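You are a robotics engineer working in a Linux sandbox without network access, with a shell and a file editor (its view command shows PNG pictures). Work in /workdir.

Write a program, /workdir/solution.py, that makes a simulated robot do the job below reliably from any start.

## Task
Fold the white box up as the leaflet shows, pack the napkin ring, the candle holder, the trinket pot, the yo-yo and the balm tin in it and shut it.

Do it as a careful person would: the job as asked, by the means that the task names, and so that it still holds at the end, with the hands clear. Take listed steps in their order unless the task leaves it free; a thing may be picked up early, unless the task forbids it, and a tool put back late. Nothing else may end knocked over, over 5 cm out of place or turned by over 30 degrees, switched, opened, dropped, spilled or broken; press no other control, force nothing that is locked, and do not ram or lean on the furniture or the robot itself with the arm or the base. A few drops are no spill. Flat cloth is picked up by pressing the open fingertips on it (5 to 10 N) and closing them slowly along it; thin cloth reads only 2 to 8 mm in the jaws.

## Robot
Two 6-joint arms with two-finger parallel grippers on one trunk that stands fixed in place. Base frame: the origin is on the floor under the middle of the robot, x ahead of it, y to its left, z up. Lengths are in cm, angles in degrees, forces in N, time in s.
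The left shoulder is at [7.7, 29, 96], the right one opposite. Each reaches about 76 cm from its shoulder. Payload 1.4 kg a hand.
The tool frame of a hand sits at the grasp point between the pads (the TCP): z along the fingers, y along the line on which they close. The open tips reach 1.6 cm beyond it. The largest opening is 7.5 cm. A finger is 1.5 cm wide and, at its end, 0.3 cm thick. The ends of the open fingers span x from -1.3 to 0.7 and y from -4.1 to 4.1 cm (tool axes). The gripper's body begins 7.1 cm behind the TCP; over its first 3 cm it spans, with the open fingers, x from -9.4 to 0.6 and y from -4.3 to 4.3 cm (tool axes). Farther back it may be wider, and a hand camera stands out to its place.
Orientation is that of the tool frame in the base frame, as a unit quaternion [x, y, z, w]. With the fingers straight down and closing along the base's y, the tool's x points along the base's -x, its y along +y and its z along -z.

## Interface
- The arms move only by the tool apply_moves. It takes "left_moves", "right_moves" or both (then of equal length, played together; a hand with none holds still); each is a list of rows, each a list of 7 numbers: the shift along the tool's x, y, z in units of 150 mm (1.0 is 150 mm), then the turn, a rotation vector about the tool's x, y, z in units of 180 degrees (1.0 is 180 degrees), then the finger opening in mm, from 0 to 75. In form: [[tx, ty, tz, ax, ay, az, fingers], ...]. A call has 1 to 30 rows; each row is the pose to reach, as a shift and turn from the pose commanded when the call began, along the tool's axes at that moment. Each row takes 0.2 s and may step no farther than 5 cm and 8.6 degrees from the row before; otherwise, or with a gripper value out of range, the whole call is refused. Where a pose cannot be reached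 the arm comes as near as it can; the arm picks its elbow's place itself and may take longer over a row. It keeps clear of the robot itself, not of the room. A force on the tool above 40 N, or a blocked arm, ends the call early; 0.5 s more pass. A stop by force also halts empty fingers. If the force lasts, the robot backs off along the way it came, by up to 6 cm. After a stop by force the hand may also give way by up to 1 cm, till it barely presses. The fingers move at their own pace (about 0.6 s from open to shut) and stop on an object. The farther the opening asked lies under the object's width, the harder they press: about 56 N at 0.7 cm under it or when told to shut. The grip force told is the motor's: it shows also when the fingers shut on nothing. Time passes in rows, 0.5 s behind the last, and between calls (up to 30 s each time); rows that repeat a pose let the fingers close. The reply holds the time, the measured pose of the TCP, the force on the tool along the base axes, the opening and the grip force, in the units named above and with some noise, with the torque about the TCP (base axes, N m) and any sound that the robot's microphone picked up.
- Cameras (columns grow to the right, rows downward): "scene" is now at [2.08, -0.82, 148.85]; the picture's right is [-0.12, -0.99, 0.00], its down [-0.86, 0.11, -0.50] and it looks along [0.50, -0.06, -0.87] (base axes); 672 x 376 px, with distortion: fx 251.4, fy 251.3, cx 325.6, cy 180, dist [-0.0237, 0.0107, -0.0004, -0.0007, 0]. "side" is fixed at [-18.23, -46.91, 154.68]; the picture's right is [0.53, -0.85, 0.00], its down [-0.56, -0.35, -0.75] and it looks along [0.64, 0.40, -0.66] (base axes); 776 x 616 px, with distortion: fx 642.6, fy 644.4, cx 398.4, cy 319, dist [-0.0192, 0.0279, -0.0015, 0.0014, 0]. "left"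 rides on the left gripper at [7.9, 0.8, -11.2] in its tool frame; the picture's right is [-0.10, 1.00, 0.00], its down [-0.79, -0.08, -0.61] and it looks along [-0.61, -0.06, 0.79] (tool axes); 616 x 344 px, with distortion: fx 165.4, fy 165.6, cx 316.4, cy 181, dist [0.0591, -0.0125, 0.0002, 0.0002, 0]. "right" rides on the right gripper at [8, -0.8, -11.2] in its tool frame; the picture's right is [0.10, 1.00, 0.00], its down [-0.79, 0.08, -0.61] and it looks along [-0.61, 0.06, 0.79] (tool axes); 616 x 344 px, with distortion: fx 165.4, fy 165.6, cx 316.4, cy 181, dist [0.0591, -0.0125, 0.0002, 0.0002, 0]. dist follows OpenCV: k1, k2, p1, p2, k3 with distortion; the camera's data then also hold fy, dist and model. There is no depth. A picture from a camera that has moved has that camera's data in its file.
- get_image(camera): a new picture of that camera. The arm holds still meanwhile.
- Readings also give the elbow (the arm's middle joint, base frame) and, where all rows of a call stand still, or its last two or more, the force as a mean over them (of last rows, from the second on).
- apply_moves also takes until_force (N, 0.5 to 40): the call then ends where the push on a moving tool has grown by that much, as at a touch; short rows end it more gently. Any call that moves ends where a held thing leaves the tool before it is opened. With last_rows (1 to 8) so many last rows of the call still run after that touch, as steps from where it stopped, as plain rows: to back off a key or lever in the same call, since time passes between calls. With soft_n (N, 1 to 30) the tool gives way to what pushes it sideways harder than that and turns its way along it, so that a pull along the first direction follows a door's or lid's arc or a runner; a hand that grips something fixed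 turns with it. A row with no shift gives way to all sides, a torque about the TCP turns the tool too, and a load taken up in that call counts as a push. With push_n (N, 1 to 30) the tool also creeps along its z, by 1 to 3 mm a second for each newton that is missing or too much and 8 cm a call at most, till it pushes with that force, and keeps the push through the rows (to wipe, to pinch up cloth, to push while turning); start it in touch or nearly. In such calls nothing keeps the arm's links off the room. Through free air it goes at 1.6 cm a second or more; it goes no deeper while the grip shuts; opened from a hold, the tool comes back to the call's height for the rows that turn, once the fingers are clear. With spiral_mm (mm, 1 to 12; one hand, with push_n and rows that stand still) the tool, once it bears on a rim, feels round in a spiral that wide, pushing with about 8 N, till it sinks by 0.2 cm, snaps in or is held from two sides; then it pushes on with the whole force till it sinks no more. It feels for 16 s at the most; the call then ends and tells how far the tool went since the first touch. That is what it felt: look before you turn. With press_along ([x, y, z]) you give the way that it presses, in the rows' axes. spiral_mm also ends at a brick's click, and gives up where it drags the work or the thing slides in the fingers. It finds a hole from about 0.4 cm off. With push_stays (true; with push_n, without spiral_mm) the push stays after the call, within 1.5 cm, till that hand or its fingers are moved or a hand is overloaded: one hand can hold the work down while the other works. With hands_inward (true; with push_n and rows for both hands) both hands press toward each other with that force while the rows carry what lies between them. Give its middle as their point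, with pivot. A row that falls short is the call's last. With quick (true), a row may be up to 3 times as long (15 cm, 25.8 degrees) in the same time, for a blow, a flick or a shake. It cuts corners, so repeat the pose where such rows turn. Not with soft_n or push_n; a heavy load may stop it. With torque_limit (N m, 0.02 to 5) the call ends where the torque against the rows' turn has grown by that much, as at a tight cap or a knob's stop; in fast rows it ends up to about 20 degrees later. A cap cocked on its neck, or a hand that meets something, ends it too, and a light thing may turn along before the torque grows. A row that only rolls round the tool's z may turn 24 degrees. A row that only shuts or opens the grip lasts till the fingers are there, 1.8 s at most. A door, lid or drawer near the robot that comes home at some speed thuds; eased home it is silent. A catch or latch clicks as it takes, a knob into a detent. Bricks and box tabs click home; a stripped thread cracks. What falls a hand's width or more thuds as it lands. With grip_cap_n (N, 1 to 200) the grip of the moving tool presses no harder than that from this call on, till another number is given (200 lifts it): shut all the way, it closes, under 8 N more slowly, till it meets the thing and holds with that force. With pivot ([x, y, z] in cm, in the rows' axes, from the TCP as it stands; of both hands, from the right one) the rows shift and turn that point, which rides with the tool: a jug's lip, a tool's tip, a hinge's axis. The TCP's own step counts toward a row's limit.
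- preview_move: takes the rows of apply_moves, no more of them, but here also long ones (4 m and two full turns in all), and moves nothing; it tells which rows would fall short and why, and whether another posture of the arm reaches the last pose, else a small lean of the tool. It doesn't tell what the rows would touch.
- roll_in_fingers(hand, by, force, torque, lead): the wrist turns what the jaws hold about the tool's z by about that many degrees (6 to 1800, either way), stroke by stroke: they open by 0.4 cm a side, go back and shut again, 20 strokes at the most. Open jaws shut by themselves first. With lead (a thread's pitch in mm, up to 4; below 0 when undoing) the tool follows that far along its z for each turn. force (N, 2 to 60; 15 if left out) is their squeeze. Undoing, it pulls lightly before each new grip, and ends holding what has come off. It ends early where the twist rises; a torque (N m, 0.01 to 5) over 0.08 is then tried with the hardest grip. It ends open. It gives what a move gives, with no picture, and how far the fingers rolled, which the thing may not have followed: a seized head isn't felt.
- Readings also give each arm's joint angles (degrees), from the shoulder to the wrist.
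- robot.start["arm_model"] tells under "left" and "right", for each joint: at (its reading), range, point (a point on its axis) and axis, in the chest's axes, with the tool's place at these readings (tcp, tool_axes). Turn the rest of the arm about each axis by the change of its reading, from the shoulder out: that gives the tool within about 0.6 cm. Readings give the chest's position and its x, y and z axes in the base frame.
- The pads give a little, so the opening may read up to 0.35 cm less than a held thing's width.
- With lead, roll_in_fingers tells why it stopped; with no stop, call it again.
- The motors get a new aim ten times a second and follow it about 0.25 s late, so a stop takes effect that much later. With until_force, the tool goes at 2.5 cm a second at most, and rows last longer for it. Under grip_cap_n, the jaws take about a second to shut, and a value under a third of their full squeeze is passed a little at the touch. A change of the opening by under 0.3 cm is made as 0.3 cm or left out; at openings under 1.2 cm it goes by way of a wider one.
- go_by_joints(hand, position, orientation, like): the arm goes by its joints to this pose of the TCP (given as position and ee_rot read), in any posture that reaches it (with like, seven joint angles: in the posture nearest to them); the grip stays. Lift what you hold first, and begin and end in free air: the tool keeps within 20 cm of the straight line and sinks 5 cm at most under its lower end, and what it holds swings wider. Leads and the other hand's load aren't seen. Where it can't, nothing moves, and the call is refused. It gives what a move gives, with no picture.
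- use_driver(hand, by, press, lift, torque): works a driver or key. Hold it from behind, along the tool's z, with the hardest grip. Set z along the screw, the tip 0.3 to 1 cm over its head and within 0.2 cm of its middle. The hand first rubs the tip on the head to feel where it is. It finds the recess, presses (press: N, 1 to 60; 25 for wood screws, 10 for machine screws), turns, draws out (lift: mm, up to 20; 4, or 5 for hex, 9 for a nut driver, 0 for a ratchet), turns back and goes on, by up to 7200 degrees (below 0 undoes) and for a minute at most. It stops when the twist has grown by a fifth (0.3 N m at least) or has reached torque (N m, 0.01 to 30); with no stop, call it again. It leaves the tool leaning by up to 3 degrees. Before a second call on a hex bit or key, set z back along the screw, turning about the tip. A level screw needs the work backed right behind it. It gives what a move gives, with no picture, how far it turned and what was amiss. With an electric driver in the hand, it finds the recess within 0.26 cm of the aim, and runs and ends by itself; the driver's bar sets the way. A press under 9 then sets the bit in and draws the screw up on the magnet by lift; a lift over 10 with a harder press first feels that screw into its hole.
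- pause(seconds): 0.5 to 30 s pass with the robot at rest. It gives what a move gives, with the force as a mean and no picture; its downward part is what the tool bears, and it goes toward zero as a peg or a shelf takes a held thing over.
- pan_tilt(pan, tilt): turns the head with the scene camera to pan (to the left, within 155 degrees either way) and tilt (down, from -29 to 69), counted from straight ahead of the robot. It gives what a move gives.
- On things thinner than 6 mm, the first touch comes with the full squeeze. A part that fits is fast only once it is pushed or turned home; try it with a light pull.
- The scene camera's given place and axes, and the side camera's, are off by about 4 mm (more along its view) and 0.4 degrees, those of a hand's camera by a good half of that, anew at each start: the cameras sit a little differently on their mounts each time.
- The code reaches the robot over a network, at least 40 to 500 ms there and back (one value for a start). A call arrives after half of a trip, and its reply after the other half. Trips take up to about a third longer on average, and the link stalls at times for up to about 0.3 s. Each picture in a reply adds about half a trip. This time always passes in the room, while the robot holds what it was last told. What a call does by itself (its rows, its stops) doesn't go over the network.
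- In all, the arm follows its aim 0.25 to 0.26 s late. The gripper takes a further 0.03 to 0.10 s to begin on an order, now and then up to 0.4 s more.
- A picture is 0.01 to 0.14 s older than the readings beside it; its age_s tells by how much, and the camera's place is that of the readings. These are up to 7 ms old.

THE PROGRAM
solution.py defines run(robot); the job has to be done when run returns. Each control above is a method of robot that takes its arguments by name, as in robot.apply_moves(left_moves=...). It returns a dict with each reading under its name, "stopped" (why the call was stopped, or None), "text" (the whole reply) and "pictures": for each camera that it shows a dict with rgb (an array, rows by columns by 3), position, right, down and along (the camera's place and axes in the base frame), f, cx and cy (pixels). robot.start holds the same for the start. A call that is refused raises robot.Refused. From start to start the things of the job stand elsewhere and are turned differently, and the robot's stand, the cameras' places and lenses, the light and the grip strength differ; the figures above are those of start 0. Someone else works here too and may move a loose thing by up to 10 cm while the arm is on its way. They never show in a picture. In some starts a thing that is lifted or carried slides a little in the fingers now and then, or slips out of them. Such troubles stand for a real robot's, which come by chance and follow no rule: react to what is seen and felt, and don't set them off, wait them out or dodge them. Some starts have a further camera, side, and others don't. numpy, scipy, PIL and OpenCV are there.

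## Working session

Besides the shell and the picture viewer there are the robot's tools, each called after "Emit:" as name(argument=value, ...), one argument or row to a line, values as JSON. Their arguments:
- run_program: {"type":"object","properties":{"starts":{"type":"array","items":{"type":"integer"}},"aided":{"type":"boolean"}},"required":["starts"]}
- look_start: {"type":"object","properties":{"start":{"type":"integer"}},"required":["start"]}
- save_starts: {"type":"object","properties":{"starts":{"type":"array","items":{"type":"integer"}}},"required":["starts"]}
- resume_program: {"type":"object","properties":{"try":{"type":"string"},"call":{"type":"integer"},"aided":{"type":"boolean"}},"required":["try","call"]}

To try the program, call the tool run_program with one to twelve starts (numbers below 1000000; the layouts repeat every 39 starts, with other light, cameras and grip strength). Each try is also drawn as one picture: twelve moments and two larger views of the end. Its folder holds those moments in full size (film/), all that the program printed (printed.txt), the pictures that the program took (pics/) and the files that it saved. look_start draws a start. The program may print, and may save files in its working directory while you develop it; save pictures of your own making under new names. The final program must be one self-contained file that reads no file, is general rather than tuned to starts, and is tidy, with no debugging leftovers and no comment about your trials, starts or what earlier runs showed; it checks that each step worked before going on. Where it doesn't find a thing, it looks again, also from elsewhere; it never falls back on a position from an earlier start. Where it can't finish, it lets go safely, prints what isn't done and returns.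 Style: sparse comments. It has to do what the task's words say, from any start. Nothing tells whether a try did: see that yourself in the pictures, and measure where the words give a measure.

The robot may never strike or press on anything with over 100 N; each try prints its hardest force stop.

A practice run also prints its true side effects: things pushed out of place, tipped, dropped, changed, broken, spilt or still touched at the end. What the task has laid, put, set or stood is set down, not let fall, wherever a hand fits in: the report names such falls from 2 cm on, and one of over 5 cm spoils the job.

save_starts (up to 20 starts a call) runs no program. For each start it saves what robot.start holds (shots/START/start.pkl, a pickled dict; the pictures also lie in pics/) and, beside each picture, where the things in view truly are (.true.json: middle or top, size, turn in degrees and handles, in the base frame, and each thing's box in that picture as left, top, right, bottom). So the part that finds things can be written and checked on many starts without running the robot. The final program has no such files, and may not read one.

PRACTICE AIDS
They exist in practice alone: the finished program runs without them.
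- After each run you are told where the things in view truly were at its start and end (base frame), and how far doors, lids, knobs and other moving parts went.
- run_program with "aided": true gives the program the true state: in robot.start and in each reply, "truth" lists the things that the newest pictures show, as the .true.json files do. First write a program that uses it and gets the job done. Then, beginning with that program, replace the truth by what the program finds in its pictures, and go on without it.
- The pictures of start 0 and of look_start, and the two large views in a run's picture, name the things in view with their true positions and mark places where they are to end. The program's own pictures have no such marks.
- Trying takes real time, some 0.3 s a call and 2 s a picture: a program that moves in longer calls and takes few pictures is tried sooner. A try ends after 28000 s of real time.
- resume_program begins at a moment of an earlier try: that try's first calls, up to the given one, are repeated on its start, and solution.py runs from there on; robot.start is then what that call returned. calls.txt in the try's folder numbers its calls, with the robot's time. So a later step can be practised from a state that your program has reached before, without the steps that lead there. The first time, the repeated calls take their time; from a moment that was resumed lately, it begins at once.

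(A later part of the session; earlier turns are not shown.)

```bash
cd /workdir && cat prim.py; echo ------; cat e23.py; echo ------; cat e25.py; echo -----; cat e26.py
```

```text
DRYRUN='DRY' in globals(); BACK=0
def lean(az,tilt,spin=0.):
    """fingers pointing toward azimuth az, tilt from vertical; camera on the low side for spin 0"""
    return rot(Z,az)@rot(Y,-tilt)@down(spin)
def drag(b,L,goal,yaw=0,at=(0,0),R0=None,g=70):
    b.step('drag'); bx=b.box; c=bx.at(*at); R0=bx.B@(down(0) if R0 is None else R0); L.at=TIP
    L.path([(c+Z*8,R0),(c+Z*1.2,R0)],g=g,hold=1); L.path([(c+Z*.3,R0)],step=.4); L.go(F=[0,0,-8],hold=3)
    for k in range(4):
        b.sync(say=False); D=rot(Z,yaw-bx.yaw); d=np.r_[goal,74]-bx.c
        if np.linalg.norm(d)<.4 and angle(D,np.eye(3))<1.5: break
        L.path([(np.r_[goal,74]+D@(L.aim[0]-bx.c),D@L.aim[1])],step=1,turn=3,hold=2)
        if DRYRUN: bx.c[:2]=goal; bx.yaw=yaw
    p,R=L.pose(); L.path([(p,R),(p+Z*8,R)],F=[0,0,0]); b.sync('dragged')
# panel: place along the crease, length, side of the jaws
FOLD={'sideL':((-7.65,0),5.12,-1),'sideR':((7.65,0),5.12,1),'inner':((0,-13.69),5.06,-1),'wingL':((-7.2,20.5),4.3,-1),'wingR':((7.2,20.5),4.3,1),'flap':((0,27.8),4.25,1)}
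class Jaws:
    """inner finger stands on the parent panel, d inside the crease; the hand rolls about its tip"""
    def __init__(s,b,A,n,d,flip=None):
        at,s.length,s.flip=FOLD[n]; s.flip=flip or s.flip; s.b,s.A,s.n=b,A,n
        s.out=b.box.B@np.cross(Z,PANELS[n][2]); s.ax=np.cross(s.out,Z); s.R0=frame(-Z,s.out*s.flip); s.crease=b.box.at(*at,.3); s.piv=s.crease-s.out*d
    def pose(s,th,w,dz=0):
        A=rot(s.ax,th); return s.piv+Z*dz+A@s.out*w/2,A@s.R0
    def land(s,w,P,seat=-2,up=7,**kw):
        A=s.A; A.at=TIP; A.path([s.pose(seat,w,up),s.pose(seat,w,1)],g=w*10,hold=2,**kw)
        A.trim=A.trim+.6*(A.q-A.read())*[1,1,1,0,0,0]
        A.path([s.pose(seat,w)],step=.4); A.at=TIP-s.flip*Y*w/2; A.go(F=[0,0,-P],hold=3)
    def line(s,t=''):
        b=s.b; h=s.A.h; w=b.last[h+'_width']; p,R=s.A.pose(); u=R[:,1]*s.flip; i=p-u*w/2; b.sync(say=False); cr=b.box.at(*FOLD[s.n][0])
        log(f"  {t} roll {np.degrees(np.arcsin(u[2])):.0f} > {b.now(s.n)} d {(cr-i)@s.out:.2f} zi {i[2]-74:.2f} w {w} N {b.last[h+'_finger_force']} F {b.last[h+'_wrist_force']}")
    def leave(s,th,up=7,w=7.5):
        A=s.A; A.go(g=w*10,F=[0,0,0],hold=3); A.at=TIP; A.path([s.pose(th*.7,w,2.5),s.pose(0,w,up)]); A.trim*=0
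def pry(b,A,n,flip=None,d=.15,P=26,cap=12):
    b.step('pry '+n,n,'fear'+n[-1],'bear'+n[-1])
    for k in range(5):
        J=Jaws(b,A,n,d,flip); w=J.length+d; J.land(w+.9,P,-3.5,grip_cap_n=cap)
        A.path([J.pose(-3.5,w)],g=0,hold=8); J.line('shut')
        if not DRYRUN: w=b.last[A.h+'_width']
        A.at=TIP-J.flip*Y*w/2
        for th in (15,30,44):
            A.path([J.pose(th,w)],turn=2.5,hold=1)
            if b.last[A.h+'_width']<J.length-1.2 and not DRYRUN: break
        J.leave(th); b.sync(f'pried {th}',A.h,**{n:22})
        if b.box.a[n]>15: return
def hold(b,A,p,R,g=0,P=25,via=()):
    b.step('hold'); A.at=TIP
    A.path([*via,(p+Z*9-BACK*R[:,2]*[1,1,0],R),(p+Z*1.2,R)],g=g,hold=1,grip_cap_n=200); A.path([(p+Z*.3,R)],step=.4); A.go(F=[0,0,-P],hold=3); A.show('holds',b.box.c)
def unhold(b,A,*way):
    b.step('unhold'); p,R=A.aim; A.go(F=[0,0,0],hold=1); A.path([(p+Z*8-BACK*R[:,2]*[1,1,0],R),*way])
def sweep(b,A,n,along,Rof,M=.7,r=4.1,end=165,most=30):
    b.step('sweep '+n,n,'fear'+n[-1],'bear'+n[-1]); bx=b.box
    at,l,_=FOLD[n]; out=bx.B@np.cross(Z,PANELS[n][2]); cr=bx.at(*at,.15)+np.cross(Z,out)*along; t0=bx.a[n]; r=max(r,l+.4-l*np.sin(np.radians(t0)))
    def tip(t):
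        c,s=np.cos(np.radians(t)),np.sin(np.radians(t))
        if t<=90: return cr+out*(l*c+.45)+Z*(l*s-l+r)
        v=r-.3*min(1,(t-90)/20); return cr+out*(v*c+.45*s)+Z*(v*s-.45*c)
    def reached():
        p=A.pose()[0]-cr-.02*A.F; x,z=p@out,p[2]
        return np.degrees(max(np.arccos(np.clip((x-.45)/l,-1,1)),(np.arctan2(z,x)+1)%(2*np.pi)-1+np.arcsin(.45/max(1,np.hypot(x,z)))))
    def load(t):
        c,s=np.cos(np.radians(t)),np.sin(np.radians(t)); lever=np.interp(t,[75,95],[l*(s+.15*c),r])
        return max(np.interp(t-t0,[0,25],[4,8]),2.5+M*(.43*t+5.7)/lever),(-out if t<90 else Z*c-out*s),lever
    p=tip(t0)+out*1.4; A.at=TIP
    A.path([(p+Z*8,Rof(t0)),(p+Z*.8,Rof(t0))],g=0,hold=2,grip_cap_n=200); A.trim=A.trim+.6*(A.q-A.read())*[1,1,1,0,0,0]
    A.path([(p,Rof(t0))],step=.6,hold=1); up=np.clip(p[2]-A.pose()[0][2],-.5,.5)*.7; t=a=t0; extra=0
    A.path([(tip(t0)+Z*up,Rof(t0))],step=.5,F=-out*2)
    for k in range(30):
        a=min(max(a+13,t+5),max(a+4,t+25),end); f,d,lever=load(a)
        A.path([(tip(a)+Z*up,Rof(a))],step=.35,turn=3,F=(f+extra)*d,hold=1); t=a if DRYRUN else reached(); b.sync(say=False)
        e=A.pose()[0]-tip(a); log(f"  {a:.0f} est {t:.0f} > {bx.a[n]} f {f:.1f}+{extra:.1f} lag {e@out:.2f} dz {e[2]:.2f} k {1/give(A,d):.1f} F",b.last[A.h+'_wrist_force'],bx.c[:2],bx.yaw)
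        if t>end-3 or f+extra>=most: break
        if a<105: up=np.clip(up-.5*e[2],-.8,.8)
        if a-t>12 or a==end: extra+=1.5 if a<140 else 5
        if t-a>8: extra=max(-3,extra-1.5)
    A.path([(tip(v),Rof(v)) for v in np.arange(a-8,min(95,end*.55),-8)]+[(tip(min(95,end*.55))+out*.6+Z*4,Rof(min(95,end*.55)))],F=[0,0,0]); A.trim*=0; b.sync('swept',**{n:.57*(end-10),**({'fear'+n[-1]:-40,'bear'+n[-1]:-40} if 'side' in n else {})})
def ear(b,A,n,H,r=4.4,gap=1.6,lead=.7):
    b.step('ear '+n,n,'side'+n[-1]); bx=b.box; sx=1 if n[-1]=='R' else -1; sy=1 if n[0]=='b' else -1; A.at=TIP
    def pose(a,up=0):
        c,s=np.cos(np.radians(a)),np.sin(np.radians(a)); p=np.array([sx*7.65,sy*7.57])+r*np.array([-sx*s,sy*c])+np.array([sx*c*np.interp(a,[90,120],[1,.2]),sy*s*lead])
        w=np.clip(9.6-sx*p[0],0,7.5); u=H(a)[:,1]*np.sign(H(a)[0,1])*sx
        return bx.at(*p,np.interp(a,[-60,30,115,140],[1.1,1.1,3.3,3.5])+up)+u*w/2,H(a),w*10
    def force(a): return -bx.B@[sx*np.cos(np.radians(a)),sy*np.sin(np.radians(a)),0]*np.interp(a,[0,140],[1,3])
    a=min(bx.a[n],0)-22; p=pose(a)[0]
    A.path([(bx.at(sx*8,sy*15,9),H(a),0),(p+bx.B@[0,sy*3,4],H(a),0),pose(a)],hold=1,grip_cap_n=200)
    for e in (40,100,140):
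        A.path([pose(t) for t in np.linspace(a,e,int((e-a)/8)+2)[1:]],F=force(e),hold=1); a=e; b.sync(say=False); log(f"  {e} > {bx.a[n]} side {bx.a['side'+n[-1]]}",b.last[A.h+'_wrist_force'])
    p=lambda w,o=8.1,z=3.3:(bx.at(sx*(o-w/2),sy*(7.57-3.8),z),H(160),w*10)
    A.path([p(w) for w in (4,3.3,2.7,2.1,gap)],F=[0,0,0],hold=3); b.sync(say=False); log(f"  pinch > {bx.a[n]} side {bx.a['side'+n[-1]]}",b.last[A.h+'_wrist_force'],b.last[A.h+'_width'],b.last[A.h+'_finger_force'])
    A.path([p(2.5,7.8),p(3.5,7.6),p(4.5,7.5),p(5.5,7.5,3.8),p(6,7.5,4.5),p(6,7.5,5.5),p(6,7.5,7.5)]); b.sync('ear',**{n:88})
def front(b,A,B,x=-2.3):
    b.step('front','front','rim','inner','fearL','fearR'); bx=b.box; A.at=TIP; A.trim*=0
    def tip(al,be,r):
        R,t=bx.frames(front=al,rim=be*.5,inner=be*.5)['inner']; return t+R@[x,-13.69-r,-.2]
    def H(t): return bx.B@rot(X,t)@lean(0,40)
    def pose(al,be,r,t,w): return tip(al,be,r)-H(t)[:,1]*(w/2+.25*np.clip((110-be)/40,0,1)),H(t),w*10
    def say(t): b.sync(say=False); log(t,*[f'{n} {bx.a[n]}' for n in('front','rim','inner','sideL','sideR','fearL','fearR')],'w',b.last[A.h+'_width'],b.last[A.h+'_finger_force'],b.last[A.h+'_wrist_force'],bx.B.T@(A.pose()[0]-bx.c),b.last[B.h+'_wrist_force'])
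    p=bx.at(x,-20.3,.6); A.path([(p+Z*7,H(30)),(p+Z*.7,H(30))],g=0,hold=2,grip_cap_n=200); A.correct(.6)
    A.path([(p,H(30)),(bx.at(x,-18.2,.7),H(30))],step=.7); a=np.array([0,20.,4.2,30,0])
    for e in ((20,35,3.8,30,0),(50,45,3.4,32,2),(80,50,3.2,35,5),(90,85,3.4,35,6.2),(90,110,3.6,25,5.2),(90,135,3.6,12,3.7)):
        A.path([pose(*v) for v in np.linspace(a,e,6)[1:]],hold=2,grip_cap_n=12); a=np.array(e); say(e)
    A.path([(bx.at(x,-6.6,2.8),H(5),37),(bx.at(x,-7.1,2.7),H(2),0),(bx.at(x,-7.6,2.6),H(0),0)],step=.2,hold=6); say('shut'); bx.a.update(front=90,rim=69,inner=111)
    A.go(bx.at(x,-7.4,2.5),g=14,hold=5,grip_cap_n=200); say('14')
    b.step('seat','front','rim','inner','fearL','fearR'); G=bx.B@lean(-90,4); B.go(F=[0,0,0],hold=1)
    B.path([(bx.at(1,3.7,8),B.aim[1]),(bx.at(5.6,2,9),G),(bx.at(5.6,-7.35,7),G)],hold=2); B.correct()
    B.go(bx.at(5.6,-7.35,5.6),step=.3); say('on')
    B.go(F=[0,0,-26],hold=4); say('press')
    for g in (8.5,8,7.5):
        B.go(F=[0,0,-3],hold=2); A.go(bx.at(x,-7.5,1.5),g=14,hold=3); say('low')
        A.go(bx.at(x,-7.7,1.4),g=g,hold=5); say(f'g{g}')
        B.go(F=[0,0,-26],hold=4); say('press')
        if 'click' in str(b.last.get('heard')): break
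    B.go(F=[0,0,0],hold=1); B.path([(bx.at(5.6,-7.35,7.5),G),(bx.at(5,4,11),G)]); say('off')
    A.go(g=35,hold=4); A.go(A.aim[0]+Z*7,F=[0,0,0]); say('open'); b.pic('side')
------
def sides(b):
    L,R=b.L,b.R; bx=b.box
    drag(b,L,(38.5,18))
    pry(b,L,'inner'); L.go(bx.at(0,0,9),down(-90))
    pry(b,L,'sideR'); pry(b,L,'sideL'); L.go(bx.at(-11,8,8),bx.B@lean(-85,30))
    hold(b,R,bx.at(4,-2),bx.B@lean(78,40),via=[(bx.at(3,-20,12),bx.B@lean(78,40))])
    sweep(b,L,'sideL',0,lambda t:bx.B@rot(Y,-np.interp(t,[30,60,110],[3,6,18]))@lean(-90,30))
    L.go(bx.at(-6,10,10)); L.go(bx.at(11,8,9),bx.B@lean(-90,30)); unhold(b,R)
    hold(b,R,bx.at(-3,-2),bx.B@lean(80,38))
    sweep(b,L,'sideR',0,lambda t:bx.B@rot(Y,np.interp(t,[30,80],[3,18]))@lean(-90,30))
def ears(b):
    L,R=b.L,b.R; bx=b.box
    b.step('to ears'); L.go(bx.at(5,4,11)); L.go(bx.at(0,12,11),bx.B@lean(-75,44)); unhold(b,R)
    hold(b,R,bx.at(0,-5.5),bx.B@lean(85,35))
    ear(b,L,'bearL',lambda a:bx.B@lean(np.interp(a,[60,150],[-71,-82]),44)); ear(b,L,'bearR',lambda a:bx.B@lean(np.interp(a,[60,150],[-75,-88]),44))
    b.step('swap'); L.go(bx.at(0,8,11),bx.B@lean(-85,25)); unhold(b,R,(bx.at(0,-16,10),bx.B@lean(90,44)))
    hold(b,L,bx.at(0,3.7),bx.B@lean(-88,31))
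    ear(b,R,'fearL',lambda a:bx.B@lean(90,44)); ear(b,R,'fearR',lambda a:bx.B@lean(np.interp(a,[60,150],[72,86]),44))
def run(robot):
    b=Bot(robot,CAL[28]); sides(b); ears(b); L,R=b.L,b.R; bx=b.box
    R.go(bx.at(0,-16,9),bx.B@lean(45,35)); front(b,R,L)
    b.pic('side'); b.save()
------
ITEMS={'napkin ring':(2.3,2.0),'candle holder':(2.7,2.1),'trinket pot':(2.2,2.2),'yo-yo':(2.5,2.2),'balm tin':(2.4,1.9)}
def where(b,n):
    t=b.T[n]; return np.r_[t['centre'][:2],74.]
def rel(b,n): t=b.T[n]; return f"{n} {b.box.B.T@(np.array(t['centre'])-b.box.c)} tilt {t['tilt']}"
def pack(b,A,n,sx,sy,tilt=22):
    b.step('pack '+n); bx=b.box; r,h=ITEMS[n]; p=where(b,n); A.at=TIP; z=h-1.0
    d=p-[6,-30,0]; G=lean(np.degrees(np.arctan2(d[1],d[0])),tilt)
    A.path([(p+Z*10,G)],g=75,hold=1,grip_cap_n=15); b.pic(A.h); A.path([(p+Z*(h+1.5),G)],hold=2); A.correct(.7); A.go(p+Z*z,step=.8,hold=2)
    A.path([(p+Z*(z-.02),G)],g=0,hold=7,grip_cap_n=15); log('grip',b.last[A.h+'_width'],b.last[A.h+'_finger_force']); A.trim*=0
    x=sx*2.5; y={-1:-6.3+r,0:.35,1:7-r}[sy]; H=bx.B@lean(90,tilt)
    A.path([(p+Z*9,G),(bx.at(x,y,9),H)],hold=2); A.correct(.7); b.sync(say=False,cam=A.h); log(' over',rel(b,n),bx.B.T@(A.pose()[0]-bx.c))
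    A.path([(bx.at(x,y,z+1.2),H)],step=1.5,hold=2); A.correct(.5); A.go(bx.at(x,y,z+.3),step=.4,hold=2); log(' down',rel(b,n),bx.B.T@(A.pose()[0]-bx.c),b.last[A.h+'_wrist_force'])
    A.go(g=r*20+5,hold=4); A.go(bx.at(x,y,4.5),step=1.5); log(' free',rel(b,n))
    if sx:
        x0=x-sx*(r+1.1); A.go(bx.at(x0,y,4.5),g=0,hold=4); A.go(bx.at(x0,y,1.2),step=1,hold=1); A.go(bx.at(sx*(6.35-2*r-.45),y,1.2),step=.5,hold=2); log(' push',rel(b,n),bx.B.T@(A.pose()[0]-bx.c))
        A.go(bx.at(x0,y,1.5))
    A.go(bx.at(A.aim[0][0]-bx.c[0],y,10)); A.trim*=0; b.sync('packed')
def run(robot):
    b=Bot(robot,CAL[28]); b.box.a.update(front=90,rim=81,inner=98,sideL=89,sideR=90,fearL=90,fearR=90,bearL=88,bearR=89); L,R=b.L,b.R; bx=b.box
    b.step('up'); L.go(bx.at(3,12,12),bx.B@lean(-90,22)); R.go(R.aim[0]+Z*8); R.go(bx.at(0,-30,14),bx.B@lean(40,22))
    drag(b,L,(38.5,10),R0=lean(-90,22),g=55); L.go(bx.at(0,25,14)); b.pic('scene')
    for n,sx,sy in(('balm tin',1,1),('yo-yo',-1,1),('candle holder',1,-1),('napkin ring',-1,-1),('trinket pot',0,0)): pack(b,R,n,sx,sy)
    R.go(bx.at(0,-25,14)); b.pic('scene'); b.pic('side')
    for n in ITEMS: log(rel(b,n))
    b.save()
-----
BACK=6
def wings(b):
    L,R=b.L,b.R; bx=b.box
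    b.step('up'); L.go(bx.at(0,20,9),bx.B@down(45))
    drag(b,L,(38.5,-1.5),at=(0,18),g=70,R0=down(90))
    L.go(bx.at(0,20,9)); L.go(bx.at(0,28,9),bx.B@down(0)); pry(b,L,'flap'); L.go(bx.at(0,22,9),bx.B@down(-90))
    pry(b,L,'wingR'); pry(b,L,'wingL'); L.go(bx.at(-11,28,8),bx.B@lean(-85,30))
    hold(b,R,bx.at(3,17),bx.B@lean(72,29),via=[(bx.at(0,0,12),bx.B@lean(66,35))],P=22)
    W=dict(M=.42,r=3.2,end=174)
    sweep(b,L,'wingL',-2,lambda t:bx.B@rot(Y,-np.interp(t,[25,60],[6,18]))@lean(-90,30),**W)
    L.go(bx.at(-6,30,9)); L.go(bx.at(11,28,8),bx.B@lean(-90,30)); unhold(b,R)
    hold(b,R,bx.at(-4,16.5),bx.B@lean(84,31),P=22)
    sweep(b,L,'wingR',2,lambda t:bx.B@rot(Y,np.interp(t,[25,40,70],[3,10,18]))@lean(-90,32),**W)
    if min(bx.a['wingL'],bx.a['wingR'])<84 and not DRYRUN: raise RuntimeError('wings')
    L.go(bx.at(5,32,9)); L.go(bx.at(0,34,8),bx.B@lean(0,20))
    sweep(b,L,'flap',0,lambda t:bx.B@rot(X,-18)@lean(0,20),M=.42,r=3.2,end=100)

def chain(bx,back,lid,r,off=.2): return bx.on('lid',0,13.02+r,-off,back=back,lid=lid)
def close(b):
    L,R=b.L,b.R; bx=b.box; H=lambda t:bx.B@rot(X,t)@down(0)
    def say(t):
        c,y=bx.c.copy(),bx.yaw; b.sync(say=False); say2(t)
        if b.tag in('tuck',): bx.c,bx.yaw=c,y
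    def say2(t): log(t,bx.c[:2],bx.yaw,b.T['white box']['tilt'],*[f'{n[0]}{n[-1]} {bx.a[n]}' for n in('back','lid','flap','wingL','wingR')],'lidc',bx.B.T@(b.T.get('lid',{'centre':bx.c})['centre']-bx.c),'L',bx.B.T@(L.pose()[0]-bx.c),b.last['left_wrist_force'],'R',bx.B.T@(R.pose()[0]-bx.c),b.last['right_wrist_force'])
    def dry(**a):
        if DRYRUN: bx.a.update(a)
    L.go(bx.at(0,36,10),H(-37)); unhold(b,R,(bx.at(0,0,11),bx.B@lean(85,40)))
    hold(b,R,bx.at(0,.3,2.4),bx.B@lean(88,42),P=18)
    b.step('raise','flap','lid','back')
    f=bx.a['flap']
    def pinch(back,lid,bend=0,d=2.4): return bx.on('flap',0,27.8+d,0,back=back,lid=lid,flap=f-bend),bx.B@rot(X,back+lid+f-bend-90)@lean(0,25)
    L.path([pinch(0,0,0,8),pinch(0,0,0,5.5)],g=25,hold=2,grip_cap_n=10); L.correct(.6); L.path([pinch(0,0)],step=.8); L.path([pinch(0,0,0,2.38)],g=0,hold=6); say('pinched'); log(b.last['left_width'],b.last['left_finger_force'])
    L.path([pinch(42*k,28*k,8*k) for k in np.arange(.1,1.01,.1)],step=1.2,turn=4,hold=2); say('lifted')
    L.path([pinch(42*k,28*k,8*k) for k in np.arange(.9,.45,-.1)],step=1.5,turn=5); L.go(g=30,hold=3); L.path([pinch(20,13,0,7)]); say('left it'); L.trim*=0; dry(back=12,lid=8); b.pic('side')
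    L.path([(bx.at(0,34,10),H(-30)),(bx.at(0,33,3),H(-55))],g=0,grip_cap_n=200); L.path([(bx.at(0,25,2),H(-57)),(bx.at(0,23,6),H(-64)),(bx.at(0,21,9),H(-68))],step=1.2,hold=1); say('under')
    L.path([(bx.at(0,15,12),H(-68)),(bx.at(0,11,10.5),H(-65))],step=1.2,hold=1,F=bx.B@[0,-3,0]); say('b'); b.pic('side'); b.pic('left')
    L.path([(chain(bx,66,29,4.5),H(-62)),(chain(bx,80,32,4.5),H(-60))],step=.6,hold=2,F=bx.B@[0,-5,-1]); say('c')
    L.path([(chain(bx,50,18,4.5),H(-65))],step=1,hold=1,F=[0,0,0]); say('back'); dry(back=50,lid=18)
    unhold(b,R,(bx.at(0,-13,10),H(40)))
    b.step('stop','front'); R.path([(bx.at(0,-10.5,4.2),H(55))],hold=2); R.correct(.6); R.path([(bx.at(0,-8.3,4.2),H(55))],step=.6,hold=1); say('stop')
    b.step('over','flap','lid','back','front')
    def two(back,lid,t,w,r=4.8):
        G=H(-t); return chain(bx,back,lid,r)+G[:,1]*w/2,G,w*10
    def straddle(e,r=4.8,z=4.2):
        U=chain(bx,90,90-e,r); P=bx.at(0,8.1,z); d=bx.B.T@(U-P); return (U+P)/2,H(-np.degrees(np.arctan2(d[2],-d[1]))),10*np.linalg.norm(d)
    L.path([two(50,14,65,w) for w in (1.5,3,4.5,6)],step=.5,hold=1); say('opened')
    for v,F in (((85,25,60,6.6),(0,-3,-1)),((90,42,56,6.6),(0,-3,-2)),((90,55,47,6.),(0,-3,-3))):
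        b.play({L:L.plan([two(*v)],step=.6,turn=3,hold=2,F=bx.B@F),R:R.plan([],hold=2,F=bx.B@[0,3,0])}); say(v); dry(back=v[0],lid=v[1])
    L.path([straddle(31)],step=.5,turn=3,hold=2,F=bx.B@[0,-4,-3]); say('straddle'); dry(back=90,lid=67); b.pic('side'); b.pic('right')
    b.step('tuck','flap','lid','back'); d=2.5
    def on(e,f,off=.3): return bx.on('flap',0,27.8+d,-off,back=90,lid=90-e,flap=f)
    e=29 if DRYRUN else np.degrees(np.arcsin((b.T['lid']['centre'][2]-79.27)/7.39))
    if e>40: b.save(); return
    f=bx.a['flap']
    b.play({L:L.plan([],hold=2,F=bx.B@[0,-1,-3]),R:R.plan([(bx.at(0,-13,6),H(55)),(bx.at(0,-12,12),H(55)),(on(e,f,1.2),H(55))],hold=2,F=[0,0,0])}); R.correct(.5); say('at flap')
    def push(e,f,eL):
        n=min(.5*(f-f0),.5*(.43*f+5.7))/d; F=n*np.array([0,np.cos(np.radians(e)),-np.sin(np.radians(e))*.7])
        b.play({L:L.plan([straddle(eL)],step=.3,turn=2,hold=3,F=bx.B@[0,-F[1],-3]),R:R.plan([(on(e,f),H(55))],step=.3,hold=3,F=bx.B@F)}); say(f'e{e:.0f} f{f:.0f}')
    f0=f
    for f in (f0,75,95,112): push(e,f,31)
    for e,f in ((22,110),(17,107),(13,104),(11,101)): push(e,f,e+3)
    dry(lid=77,flap=100); b.pic('side'); b.pic('right')
    b.play({L:L.plan([],hold=4,F=bx.B@[0,-2,-6]),R:R.plan([(on(11,90,1.5)+Z*.5,H(55))],step=.3,hold=2,F=[0,0,0])}); say('let go')
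    R.path([(bx.at(0,-11,11),H(45))]); L.path([straddle(0)],step=.3,turn=2,hold=3,F=bx.B@[0,-2,-14]); say('down'); dry(lid=90,flap=90)
    b.step('press','flap','lid','back','front','rim','inner')
    R.path([(bx.at(0,-5.5,10),H(30)),(bx.at(0,-5.5,5.5),H(30))],step=1); R.go(F=[0,0,-15],hold=4); say('pressed')
    L.go(F=[0,0,0],hold=1); L.path([(L.aim[0]+bx.B@[0,2,3],L.aim[1]),(bx.at(0,16,14),H(-20))]); say('L off')
    R.go(F=[0,0,0],hold=2); R.path([(bx.at(0,-5.5,9),H(30))],step=.5); R.go(bx.at(0,-15,14)); say('R off'); b.wait(3); say('3s'); b.wait(10); say('13s')
def run(robot):
    b=Bot(robot,CAL[28]); b.box.a.update(front=90,rim=81,inner=98,sideL=89,sideR=90,fearL=90,fearR=90,bearL=88,bearR=89); wings(b)
    if DRYRUN: b.box.a['flap']=53
    close(b); b.pic('side'); b.save()
```

```bash
cd /workdir && cat arm.py col.py dry.py tr.py mont.py vt.py last.sh; ls runs | tail -5; ls runs/052*
```

```text
import pickle, time, builtins
np.set_printoptions(precision=2,suppress=True,linewidth=170)
LOG=open('log.txt','w')
def log(*a): builtins.print(*a,file=LOG,flush=True)
TIP=np.array([0,0,1.6])
LAG=np.array([.05,.22,.22,.5,.4,.4])
STIFF=np.array([350,350,350,35,20,20.])
def between(a,b,t):
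    return a[0]+(b[0]-a[0])*t, a[1]@Rot.from_rotvec(Rot.from_matrix(a[1].T@b[1]).as_rotvec()*t).as_matrix()
def angle(A,B): return np.degrees(Rot.from_matrix(A.T@B).magnitude())
class Arm:
    def __init__(s,bot,h,cal):
        s.bot=bot; s.h=h; s.off=np.array(cal[:6]); s.shift=np.array(cal[6:9]); s.cmd=s.read(); s.lead=np.zeros(6); s.trim=np.zeros(6)
        s.g=min(75.,10*bot.last[h+'_width']); s.aim=s.pose(); s.q=s.joints(*s.aim); s.F=np.zeros(3); s.at=TIP; s.restore=None
    def read(s): return ik(s.h,np.array(s.bot.last[s.h+'_position']),Rot.from_quat(s.bot.last[s.h+'_ee_rot']).as_matrix())
    def pose(s,q=None):
        p,R=fk(s.h,(s.read() if q is None else q)+s.off); return p+R@TIP+s.shift,R
    def joints(s,p,R):
        q=ik(s.h,p-R@TIP-s.shift,R)
        if q is None or min((q-s.off-LIM[:,0]).min(),(LIM[:,1]-q+s.off).min())<0: log('UNREACHABLE',s.h,p,q); s.bot.save(); raise RuntimeError('unreachable')
        return q-s.off
    def plan(s,way,step=3.,turn=7.,hold=0,F=None,g=None):
        poses=[]; a=s.aim; G=[]
        if g is not None: s.g=g
        for b in way:
            if len(b)>2: s.g=b[2]
            b=(np.array(b[0],float),b[1])
            n=int(max(1,np.ceil(np.linalg.norm(b[0]-a[0])/step),np.ceil(angle(a[1],b[1])/turn)))
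            poses+=[between(a,b,k/n) for k in range(1,n+1)]; a=b; G+=[s.g]*n
        poses+=[a]*hold; G+=[s.g]*hold; s.aim=a; rows=[]; F0=s.F; s.F=F0 if F is None else np.array(F,float)
        for k,p in enumerate(poses):
            q=s.joints(*p); s.lead=np.clip(s.lead+(q-s.q)*3,-LAG,LAG); s.q=q
            f=F0+(s.F-F0)*min(1,(k+1)/max(1,len(poses)-hold/2))
            rows.append(np.r_[q+s.lead+s.trim+(np.degrees(jacobian(s.h,q).T@np.r_[f,np.cross(p[1]@s.at/100,f)]/STIFF) if f.any() else 0),G[k],q])
        return rows
    def path(s,way,step=3.,turn=7.,hold=0,F=None,g=None,**kw): return s.bot.play({s:s.plan(way,step,turn,hold,F,g)},**kw)
    def correct(s,k=.7): s.trim=s.trim+k*np.clip(s.q-s.read(),-3,3)
    def go(s,p=None,R=None,**kw): return s.path([(s.aim[0] if p is None else p,s.aim[1] if R is None else R)],**kw)
    def show(s,tag='',o=0):
        p,R=s.pose(); c,C=s.aim
        log(f"{s.bot.last['time_s']:6.1f} {tag} {s.h} aim",c-o,'err',p-c,'dq',s.read()-s.q,'F',s.bot.last[s.h+'_wrist_force'],'w',s.bot.last[s.h+'_width'],s.bot.last[s.h+'_finger_force'])
class Bot:
    def __init__(s,robot,cal):
        s.r=robot; s.last=robot.start; s.rec=[]; s.T={}; s.note(robot.start); s.n=0; s.tag=''; s.touch=(); globals()['BOT']=s; t=s.T['white box']; s.box=Box(t['centre'],t['yaw'])
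        s.L,s.R=Arm(s,'left',cal['left']),Arm(s,'right',cal['right'])
    def note(s,r):
        for t in r.get('truth',[]): s.T[t['name'].replace('white box ','')]=t
    def pic(s,c,tag=''):
        r=s.r.get_image(camera=c); s.note(r); p=r['pictures'][c]; s.n+=1
        s.rec.append(dict(tag=tag,cam=c,pic=p,read={k:v for k,v in s.last.items() if k not in('pictures','text','truth')},truth=r.get('truth')))
        return p
    def save(s): pickle.dump(s.rec,open('log.pkl','wb'))
    def play(s,plans,**kw):
        n=max(map(len,plans.values()))
        plans={a:r+r[-1:]*(n-len(r)) for a,r in plans.items()}
        i=0
        while i<n:
            for a in (s.L,s.R):
                if a not in plans and a.restore is not None: plans[a]=[a.restore]*n
                a.restore=None
            arg={}; s.chunk={a.h:qs[i:i+30] for a,qs in plans.items()}
            for a,qs in plans.items():
                p0,R0=fk(a.h,a.cmd); P=[fk(a.h,q[:6]) for q in qs[i:i+30]]; a.cmd=qs[i:i+30][-1][:6]
                arg[a.h+'_moves']=np.array([[*(R0.T@(p-p0)/15),*(Rot.from_matrix(R0.T@R).as_rotvec()/np.pi),q[6]] for (p,R),q in zip(P,qs[i:])]).tolist()
            s.last=s.r.apply_moves(**arg,**kw); s.note(s.last); s.n+=1
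            for a in plans: s.rec.append(dict(tag='move',cam=None,h=a.h,cmd=a.cmd,read={k:v for k,v in s.last.items() if k not in('pictures','text','truth')}))
            odd={k:v for k,v in s.last.items() if not k.startswith(('left_','right_','chest','head','time','text','truth','pictures','stop','arm_model')) and 'allow a turn' not in k and v}
            if odd or s.last['stopped']: log('  !!',odd,s.last['stopped'])
            if any('out of reach' in k for k in odd): s.save(); raise RuntimeError('short')
            was=i; i+=30
            for a,qs in plans.items(): a.row=qs[min(i,n)-1]
            if s.last['stopped']:
                for a in (s.L,s.R):
                    a.cmd=a.read()
                    if a not in plans and a.F.any(): a.restore=a.row
                if 'left the tool' in s.last['stopped']: i=was+max(1,int(s.last['stopped'].split('row ')[1].split()[0])-1); continue
                for a in plans: a.q=a.read(); a.aim=a.pose()
                break
        return s.last
    def wait(s,t): s.last=s.r.pause(seconds=t); s.note(s.last); s.n+=1
    def step(s,tag,*touch): s.tag=tag; s.touch=touch; log('==',tag,f'#{s.n}')
    def sync(s,tag='',cam=None,say=True,**dry):
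        if cam: s.pic(cam,tag)
        if 'DRY' in globals(): s.box.a.update(dry); return
        t=s.T['white box']; s.box.c[:2]=t['centre'][:2]; s.box.yaw=t['yaw']
        for n,k in TRUE.items(): s.box.a[n]=s.T.get(k,{}).get('now',0)
        if say: log('   ',f'#{s.n}',tag,t['centre'],t['yaw'],'tilt',t['tilt'],' '.join(f'{k}={v:.0f}' for k,v in s.box.a.items() if abs(v)>.5))
    def now(s,n): return s.T.get(TRUE[n],{}).get('now',0)
def give(A,d):
    J=jacobian(A.h,A.q).T@np.r_[d,np.cross(A.aim[1]@A.at/100,d)]; return 100*np.sum(J*J/STIFF)
# offline clearance check (dev only)
import numpy as np
from scipy.spatial import cKDTree
exec(open('/workdir/kin.py').read()); exec(open('/workdir/box.py').read())
def grid(*r,k=.7): return np.stack(np.meshgrid(*[np.linspace(a,b,max(2,int(np.ceil((b-a)/k))+1)) for a,b in r]),-1).reshape(-1,len(r))
def shell(*r,k=1.):
    P=grid(*r,k=k); r=np.array(r); return P[(np.isclose(P,r[:,0])|np.isclose(P,r[:,1])).any(1)]
def finger():
    P=[]
    for h in np.arange(0,8.8,.5):
        t=np.interp(h,[0,2.2,7.1],[.3,.9,2.7]); P+=[[x,y,1.6-h] for x in np.arange(.7,max(-9.1,-.55-1.2*h),-.6) for y in(0,t)]
    return np.array(P)
FING=finger(); BODY=shell((-9.4,.6),(-4.3,4.3),(-10.1,-7.1))
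def tube(a,b,r):
    a,b=np.array(a,float),np.array(b,float); d=unit(b-a); u=unit(np.cross(d,[.3,.5,.8])); v=np.cross(d,u)
    return np.array([a+d*t+r*(u*np.cos(f)+v*np.sin(f)) for t in np.arange(0,np.linalg.norm(b-a)+.5,1.5) for f in np.arange(0,6.28,.52)])
MOTOR=tube((-4.4,0,-10),(-4.4,0,-20),3.3)
SELF=[(0,.8,.3,5),(1,8.2,7.1,2.9),(2,1.5,.5,3),(3,-3.5,-5.8,6.7),(3,8.8,-12,1),(0,-23.8,1.6,9.3),(0,-5.5,-.7,4),(1,5.8,6.7,3.1),(2,-4.5,-2.4,3.6)]; SPH={}
SR=np.array([v[3] for v in SELF]); SK=np.array([v[0]==3 for v in SELF])
def hand(h,p,R,w,q):
    s=SIDE[h]; cam=np.r_[shell((-1.5,1.5),(-1.5,1.5),(-1.5,1.5))+[8.4,.8*s,-12],tube((0,0,-14),(8,.8*s,-12.5),.6)]
    F=FING+[0,w/2,0]; P=fk(h,q,True)[2]
    parts={'fing':np.r_[F,F*[1,-1,1]],'body':np.r_[BODY,MOTOR],'cam':cam}
    parts={k:v@R.T+p for k,v in parts.items()}; off=p-fk(h,q)[0]
    A=rot(Z,-s*q[0])@rot(Y,q[1]+q[2]-90); W=A@rot(Y,q[3]); V=W@rot(Z,s*(q[4]-90))
    parts['arm']=np.r_[tube(P[2],P[3],3.3),tube(P[1],P[2],3.5),tube(P[3],P[3]+W[:,2]*9,3)]+off
    F=[(A,P[2]+off),(W,P[2]+off),(V,P[3]+off),(R,p)]; SPH[h]=np.array([F[k][1]+F[k][0]@[x,0,z] for k,x,z,r in SELF])
    return parts
def inside(poly,pts):
    poly=np.array(poly); r=np.zeros(len(pts),bool)
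    for a,b in zip(poly,np.roll(poly,-1,0)):
        if a[1]!=b[1]: r^=((a[1]>pts[:,1])!=(b[1]>pts[:,1]))&(pts[:,0]<a[0]+(pts[:,1]-a[1])*(b[0]-a[0])/(b[1]-a[1]))
    return r
PP={}
for n,v in PANELS.items():
    p=np.array(v[3]); g=grid(*zip(p.min(0)+.01,p.max(0)-.01),k=.5); g=g[inside(p,g)]; PP[n]=np.c_[g,0*g[:,0]]
def check(H,box,ignore,out,moving):
    def note(k,d,what): 
        if d<out.get(k,(9,))[0]: out[k]=(round(float(d),1),what)
    A={h:np.concatenate(list(H[h].values())) for h in H}
    if np.linalg.norm(H['left']['fing'][0]-H['right']['fing'][0])<45:
        t=cKDTree(A['right'])
        for k,P in H['left'].items(): note('hands',t.query(P,distance_upper_bound=9)[0].min(),'L'+k)
    note('self',(np.linalg.norm(SPH['left'][:,None]-SPH['right'][None],axis=2)-SR[:,None]-SR[None]+50*(SK[:,None]&SK[None])).min(),'')
    F=box.frames(); T={n:cKDTree(PP[n]@F[n][0].T+F[n][1]) for n in PANELS if n not in ignore and abs(F[n][0][2,2])<.99 or n not in ignore and (PP[n][0]@F[n][0].T+F[n][1])[2]>75}
    for h in moving:
        for k,P in H[h].items():
            d=np.maximum(0,np.c_[P[:,0]-17.3,abs(P[:,1])-45.5,abs(P[:,2]-86.5)-3]); note('plat',np.linalg.norm(d,axis=1).min(),h[0]+k)
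            if k!='fing': note('table',P[:,2].min()-74,h[0]+k)
            for n,t in T.items(): note('box',t.query(P,distance_upper_bound=4)[0].min()-.15,h[0]+k+'/'+n)
import sys,pickle,os,copy,numpy as np
from scipy.spatial.transform import Rotation as Rot
import tr,col
s=int(sys.argv[1]); src=open('solution.py').read(); ONLY=sys.argv[2] if len(sys.argv)>2 else None
OUT={}
class Fake:
    class Refused(Exception): pass
    def __init__(f):
        f.start=tr.start(s); f.start['truth']=list(tr.truth(s).values())
        if os.environ.get('FROM'):
            n,c=os.environ['FROM'].split(':'); f.start=pickle.load(open(f'/workdir/runs/{n}/tape.pkl','rb'))[int(c)][2]
        f.now=dict(f.start); f.now.pop('truth',0); f.pics=tr.start(s)['pictures']
    def apply_moves(f,**kw):
        r=dict(f.now); r['stopped']=None; b=G['BOT']; P={}
        for h in('left','right'):
            rows=kw.get(h+'_moves'); R=Rot.from_quat(r[h+'_ee_rot']); p=np.array(r[h+'_position'])
            if not rows: P[h]=None; continue
            assert len(rows)<=30
            A=np.array([[0]*7]+rows); assert np.linalg.norm(np.diff(A[:,:3],axis=0),axis=1).max()*15<=5,'step'
            Q=Rot.from_rotvec(A[:,3:6]*np.pi); assert np.degrees((Q[:-1].inv()*Q[1:]).magnitude()).max()<=8.6,'turn'
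            P[h]=[(p+R.apply(a[:3]*15),(R*q).as_matrix(),a[6]/10) for a,q in zip(A[1:],Q[1:])]
            r[h+'_position']=list(P[h][-1][0]); r[h+'_ee_rot']=list((R*Q[-1]).as_quat()); r[h+'_width']=A[-1,6]/10; n=len(rows)
        if ONLY is not None and b.tag.startswith(tuple(ONLY.split(','))):
            o=OUT.setdefault(b.tag,{})
            for i in range(n-1,-1,-2):
                H={}
                for a in(b.L,b.R):
                    q,w=(b.chunk[a.h][i][7:],b.chunk[a.h][i][6]/10) if P[a.h] else (a.q,a.g/10)
                    m=min((q-col.LIM[:,0]).min(),(col.LIM[:,1]-q).min())
                    if P[a.h] and m<o.get('lim',(99,))[0]: o['lim']=(round(float(m)),a.h[0]+str(np.minimum(q-col.LIM[:,0],col.LIM[:,1]-q).argmin()+1))
                    p,R=col.fk(a.h,q+a.off); H[a.h]=col.hand(a.h,p+a.shift,R,w,q+a.off)
                col.check(H,b.box,b.touch,o,[h for h in P if P[h]])
        r['time_s']+=n*.2+.8; f.now=r; return r
    def get_image(f,camera): return dict(f.now,pictures={camera:f.pics.get(camera)})
    def pause(f,seconds): return f.now
    def pan_tilt(f,**k): return f.now
os.makedirs('/tmp/dry',exist_ok=True); os.chdir('/tmp/dry'); G={'DRY':1}; exec(compile(src,'/workdir/solution.py','exec'),G); G['RESUME']=None; f=Fake(); G['run'](f)
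t=open('log.txt').read()
for k,o in OUT.items(): print(f'{k:14}',' '.join(f'{a} {d}({w})' for a,(d,w) in o.items() if d<(12 if a=='lim' else 3)))
print('dry ok, t=',round(f.now['time_s'])) if 'Traceback' not in t else print('\n'.join(l for l in t.splitlines() if '^^' not in l and '~~' not in l and 'def ' not in l)[-1000:])
import json,pickle,numpy as np
def truth(s):
    T={}
    for c in ['scene','left','right','side']:
        try: d=json.load(open(f'/workdir/shots/{s}/pics/000_{c}.true.json'))
        except: continue
        for t in d['things']: T.setdefault(t['name'],t)
    return T
def start(s): return pickle.load(open(f'/workdir/shots/{s}/start.pkl','rb'))
import sys,glob
from PIL import Image, ImageDraw
def mont(ims,cols,out='v/a.png',k=1,labels=None):
    ims=[Image.open(i) if isinstance(i,str) else (i if isinstance(i,Image.Image) else Image.fromarray(i)) for i in ims]
    ims=[i.resize((int(i.width*k),int(i.height*k)),Image.LANCZOS) for i in ims]
    w=max(i.width for i in ims);h=max(i.height for i in ims)
    W=Image.new('RGB',(w*cols,h*((len(ims)+cols-1)//cols)))
    for j,i in enumerate(ims):
        W.paste(i,(w*(j%cols),h*(j//cols)))
        if labels: ImageDraw.Draw(W).text((w*(j%cols)+3,h*(j//cols)+2),str(labels[j]),fill=(255,255,0))
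    W.save(out)
for f in ('head','kin','box','see'): exec(open(f'/workdir/{f}.py').read())
import tr,time,pickle
from mont import *
np.set_printoptions(precision=2,suppress=True,linewidth=170)
def axes(c): return np.array([c['right'],c['down'],c['along']]).T
def orth(M): u,_,v=np.linalg.svd(M); return u@v
def readq(r,h): return ik(h,np.array(r[h+'_position']),Rot.from_quat(r[h+'_ee_rot']).as_matrix())
def draw(v,box,k=2,crop=None):
    im=v.rgb.copy(); im[v.hidden>0]=im[v.hidden>0]*.6+[0,0,70]; im=cv2.resize(im.astype(np.uint8),None,fx=k,fy=k,interpolation=cv2.INTER_CUBIC)
    _,P,uv,n=edges_in_view(v,box.frames()); off,h=nearest_steps(v,uv,n,2)
    for p,o,g in zip(uv,off,h): cv2.circle(im,tuple(np.rint((p+.5)*k-.5).astype(int)),1,(0,255,0) if abs(o)<1.2 and g>.07 else (255,0,0),-1)
    if crop:
        c=v.project(box.at(0,6))[0]*k; x,y=int(np.clip(c[0]-crop[0]/2,0,im.shape[1]-crop[0])),int(np.clip(c[1]-crop[1]/2,0,im.shape[0]-crop[1])); im=im[y:y+crop[1],x:x+crop[0]]
    return im
#!/bin/bash
d=$(ls -d runs/* | sort -V | tail -1); echo $d; cat $d/log.txt
052_start12
052_start15
052_start27
052_start29
052_start9
runs/052_start10:
calls.txt
film
film.png
log.txt
pics
printed.txt
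shots.pkl
solution.py
tape.pkl

runs/052_start12:
calls.txt
film
film.png
log.txt
pics
printed.txt
shots.pkl
solution.py
tape.pkl

runs/052_start15:
calls.txt
film
film.png
log.txt
pics
printed.txt
shots.pkl
solution.py
tape.pkl

runs/052_start27:
calls.txt
film
film.png
log.txt
pics
printed.txt
shots.pkl
solution.py
tape.pkl

runs/052_start29:
calls.txt
film
film.png
log.txt
pics
printed.txt
shots.pkl
solution.py
tape.pkl

runs/052_start9:
calls.txt
film
film.png
log.txt
pics
printed.txt
shots.pkl
solution.py
tape.pkl
```

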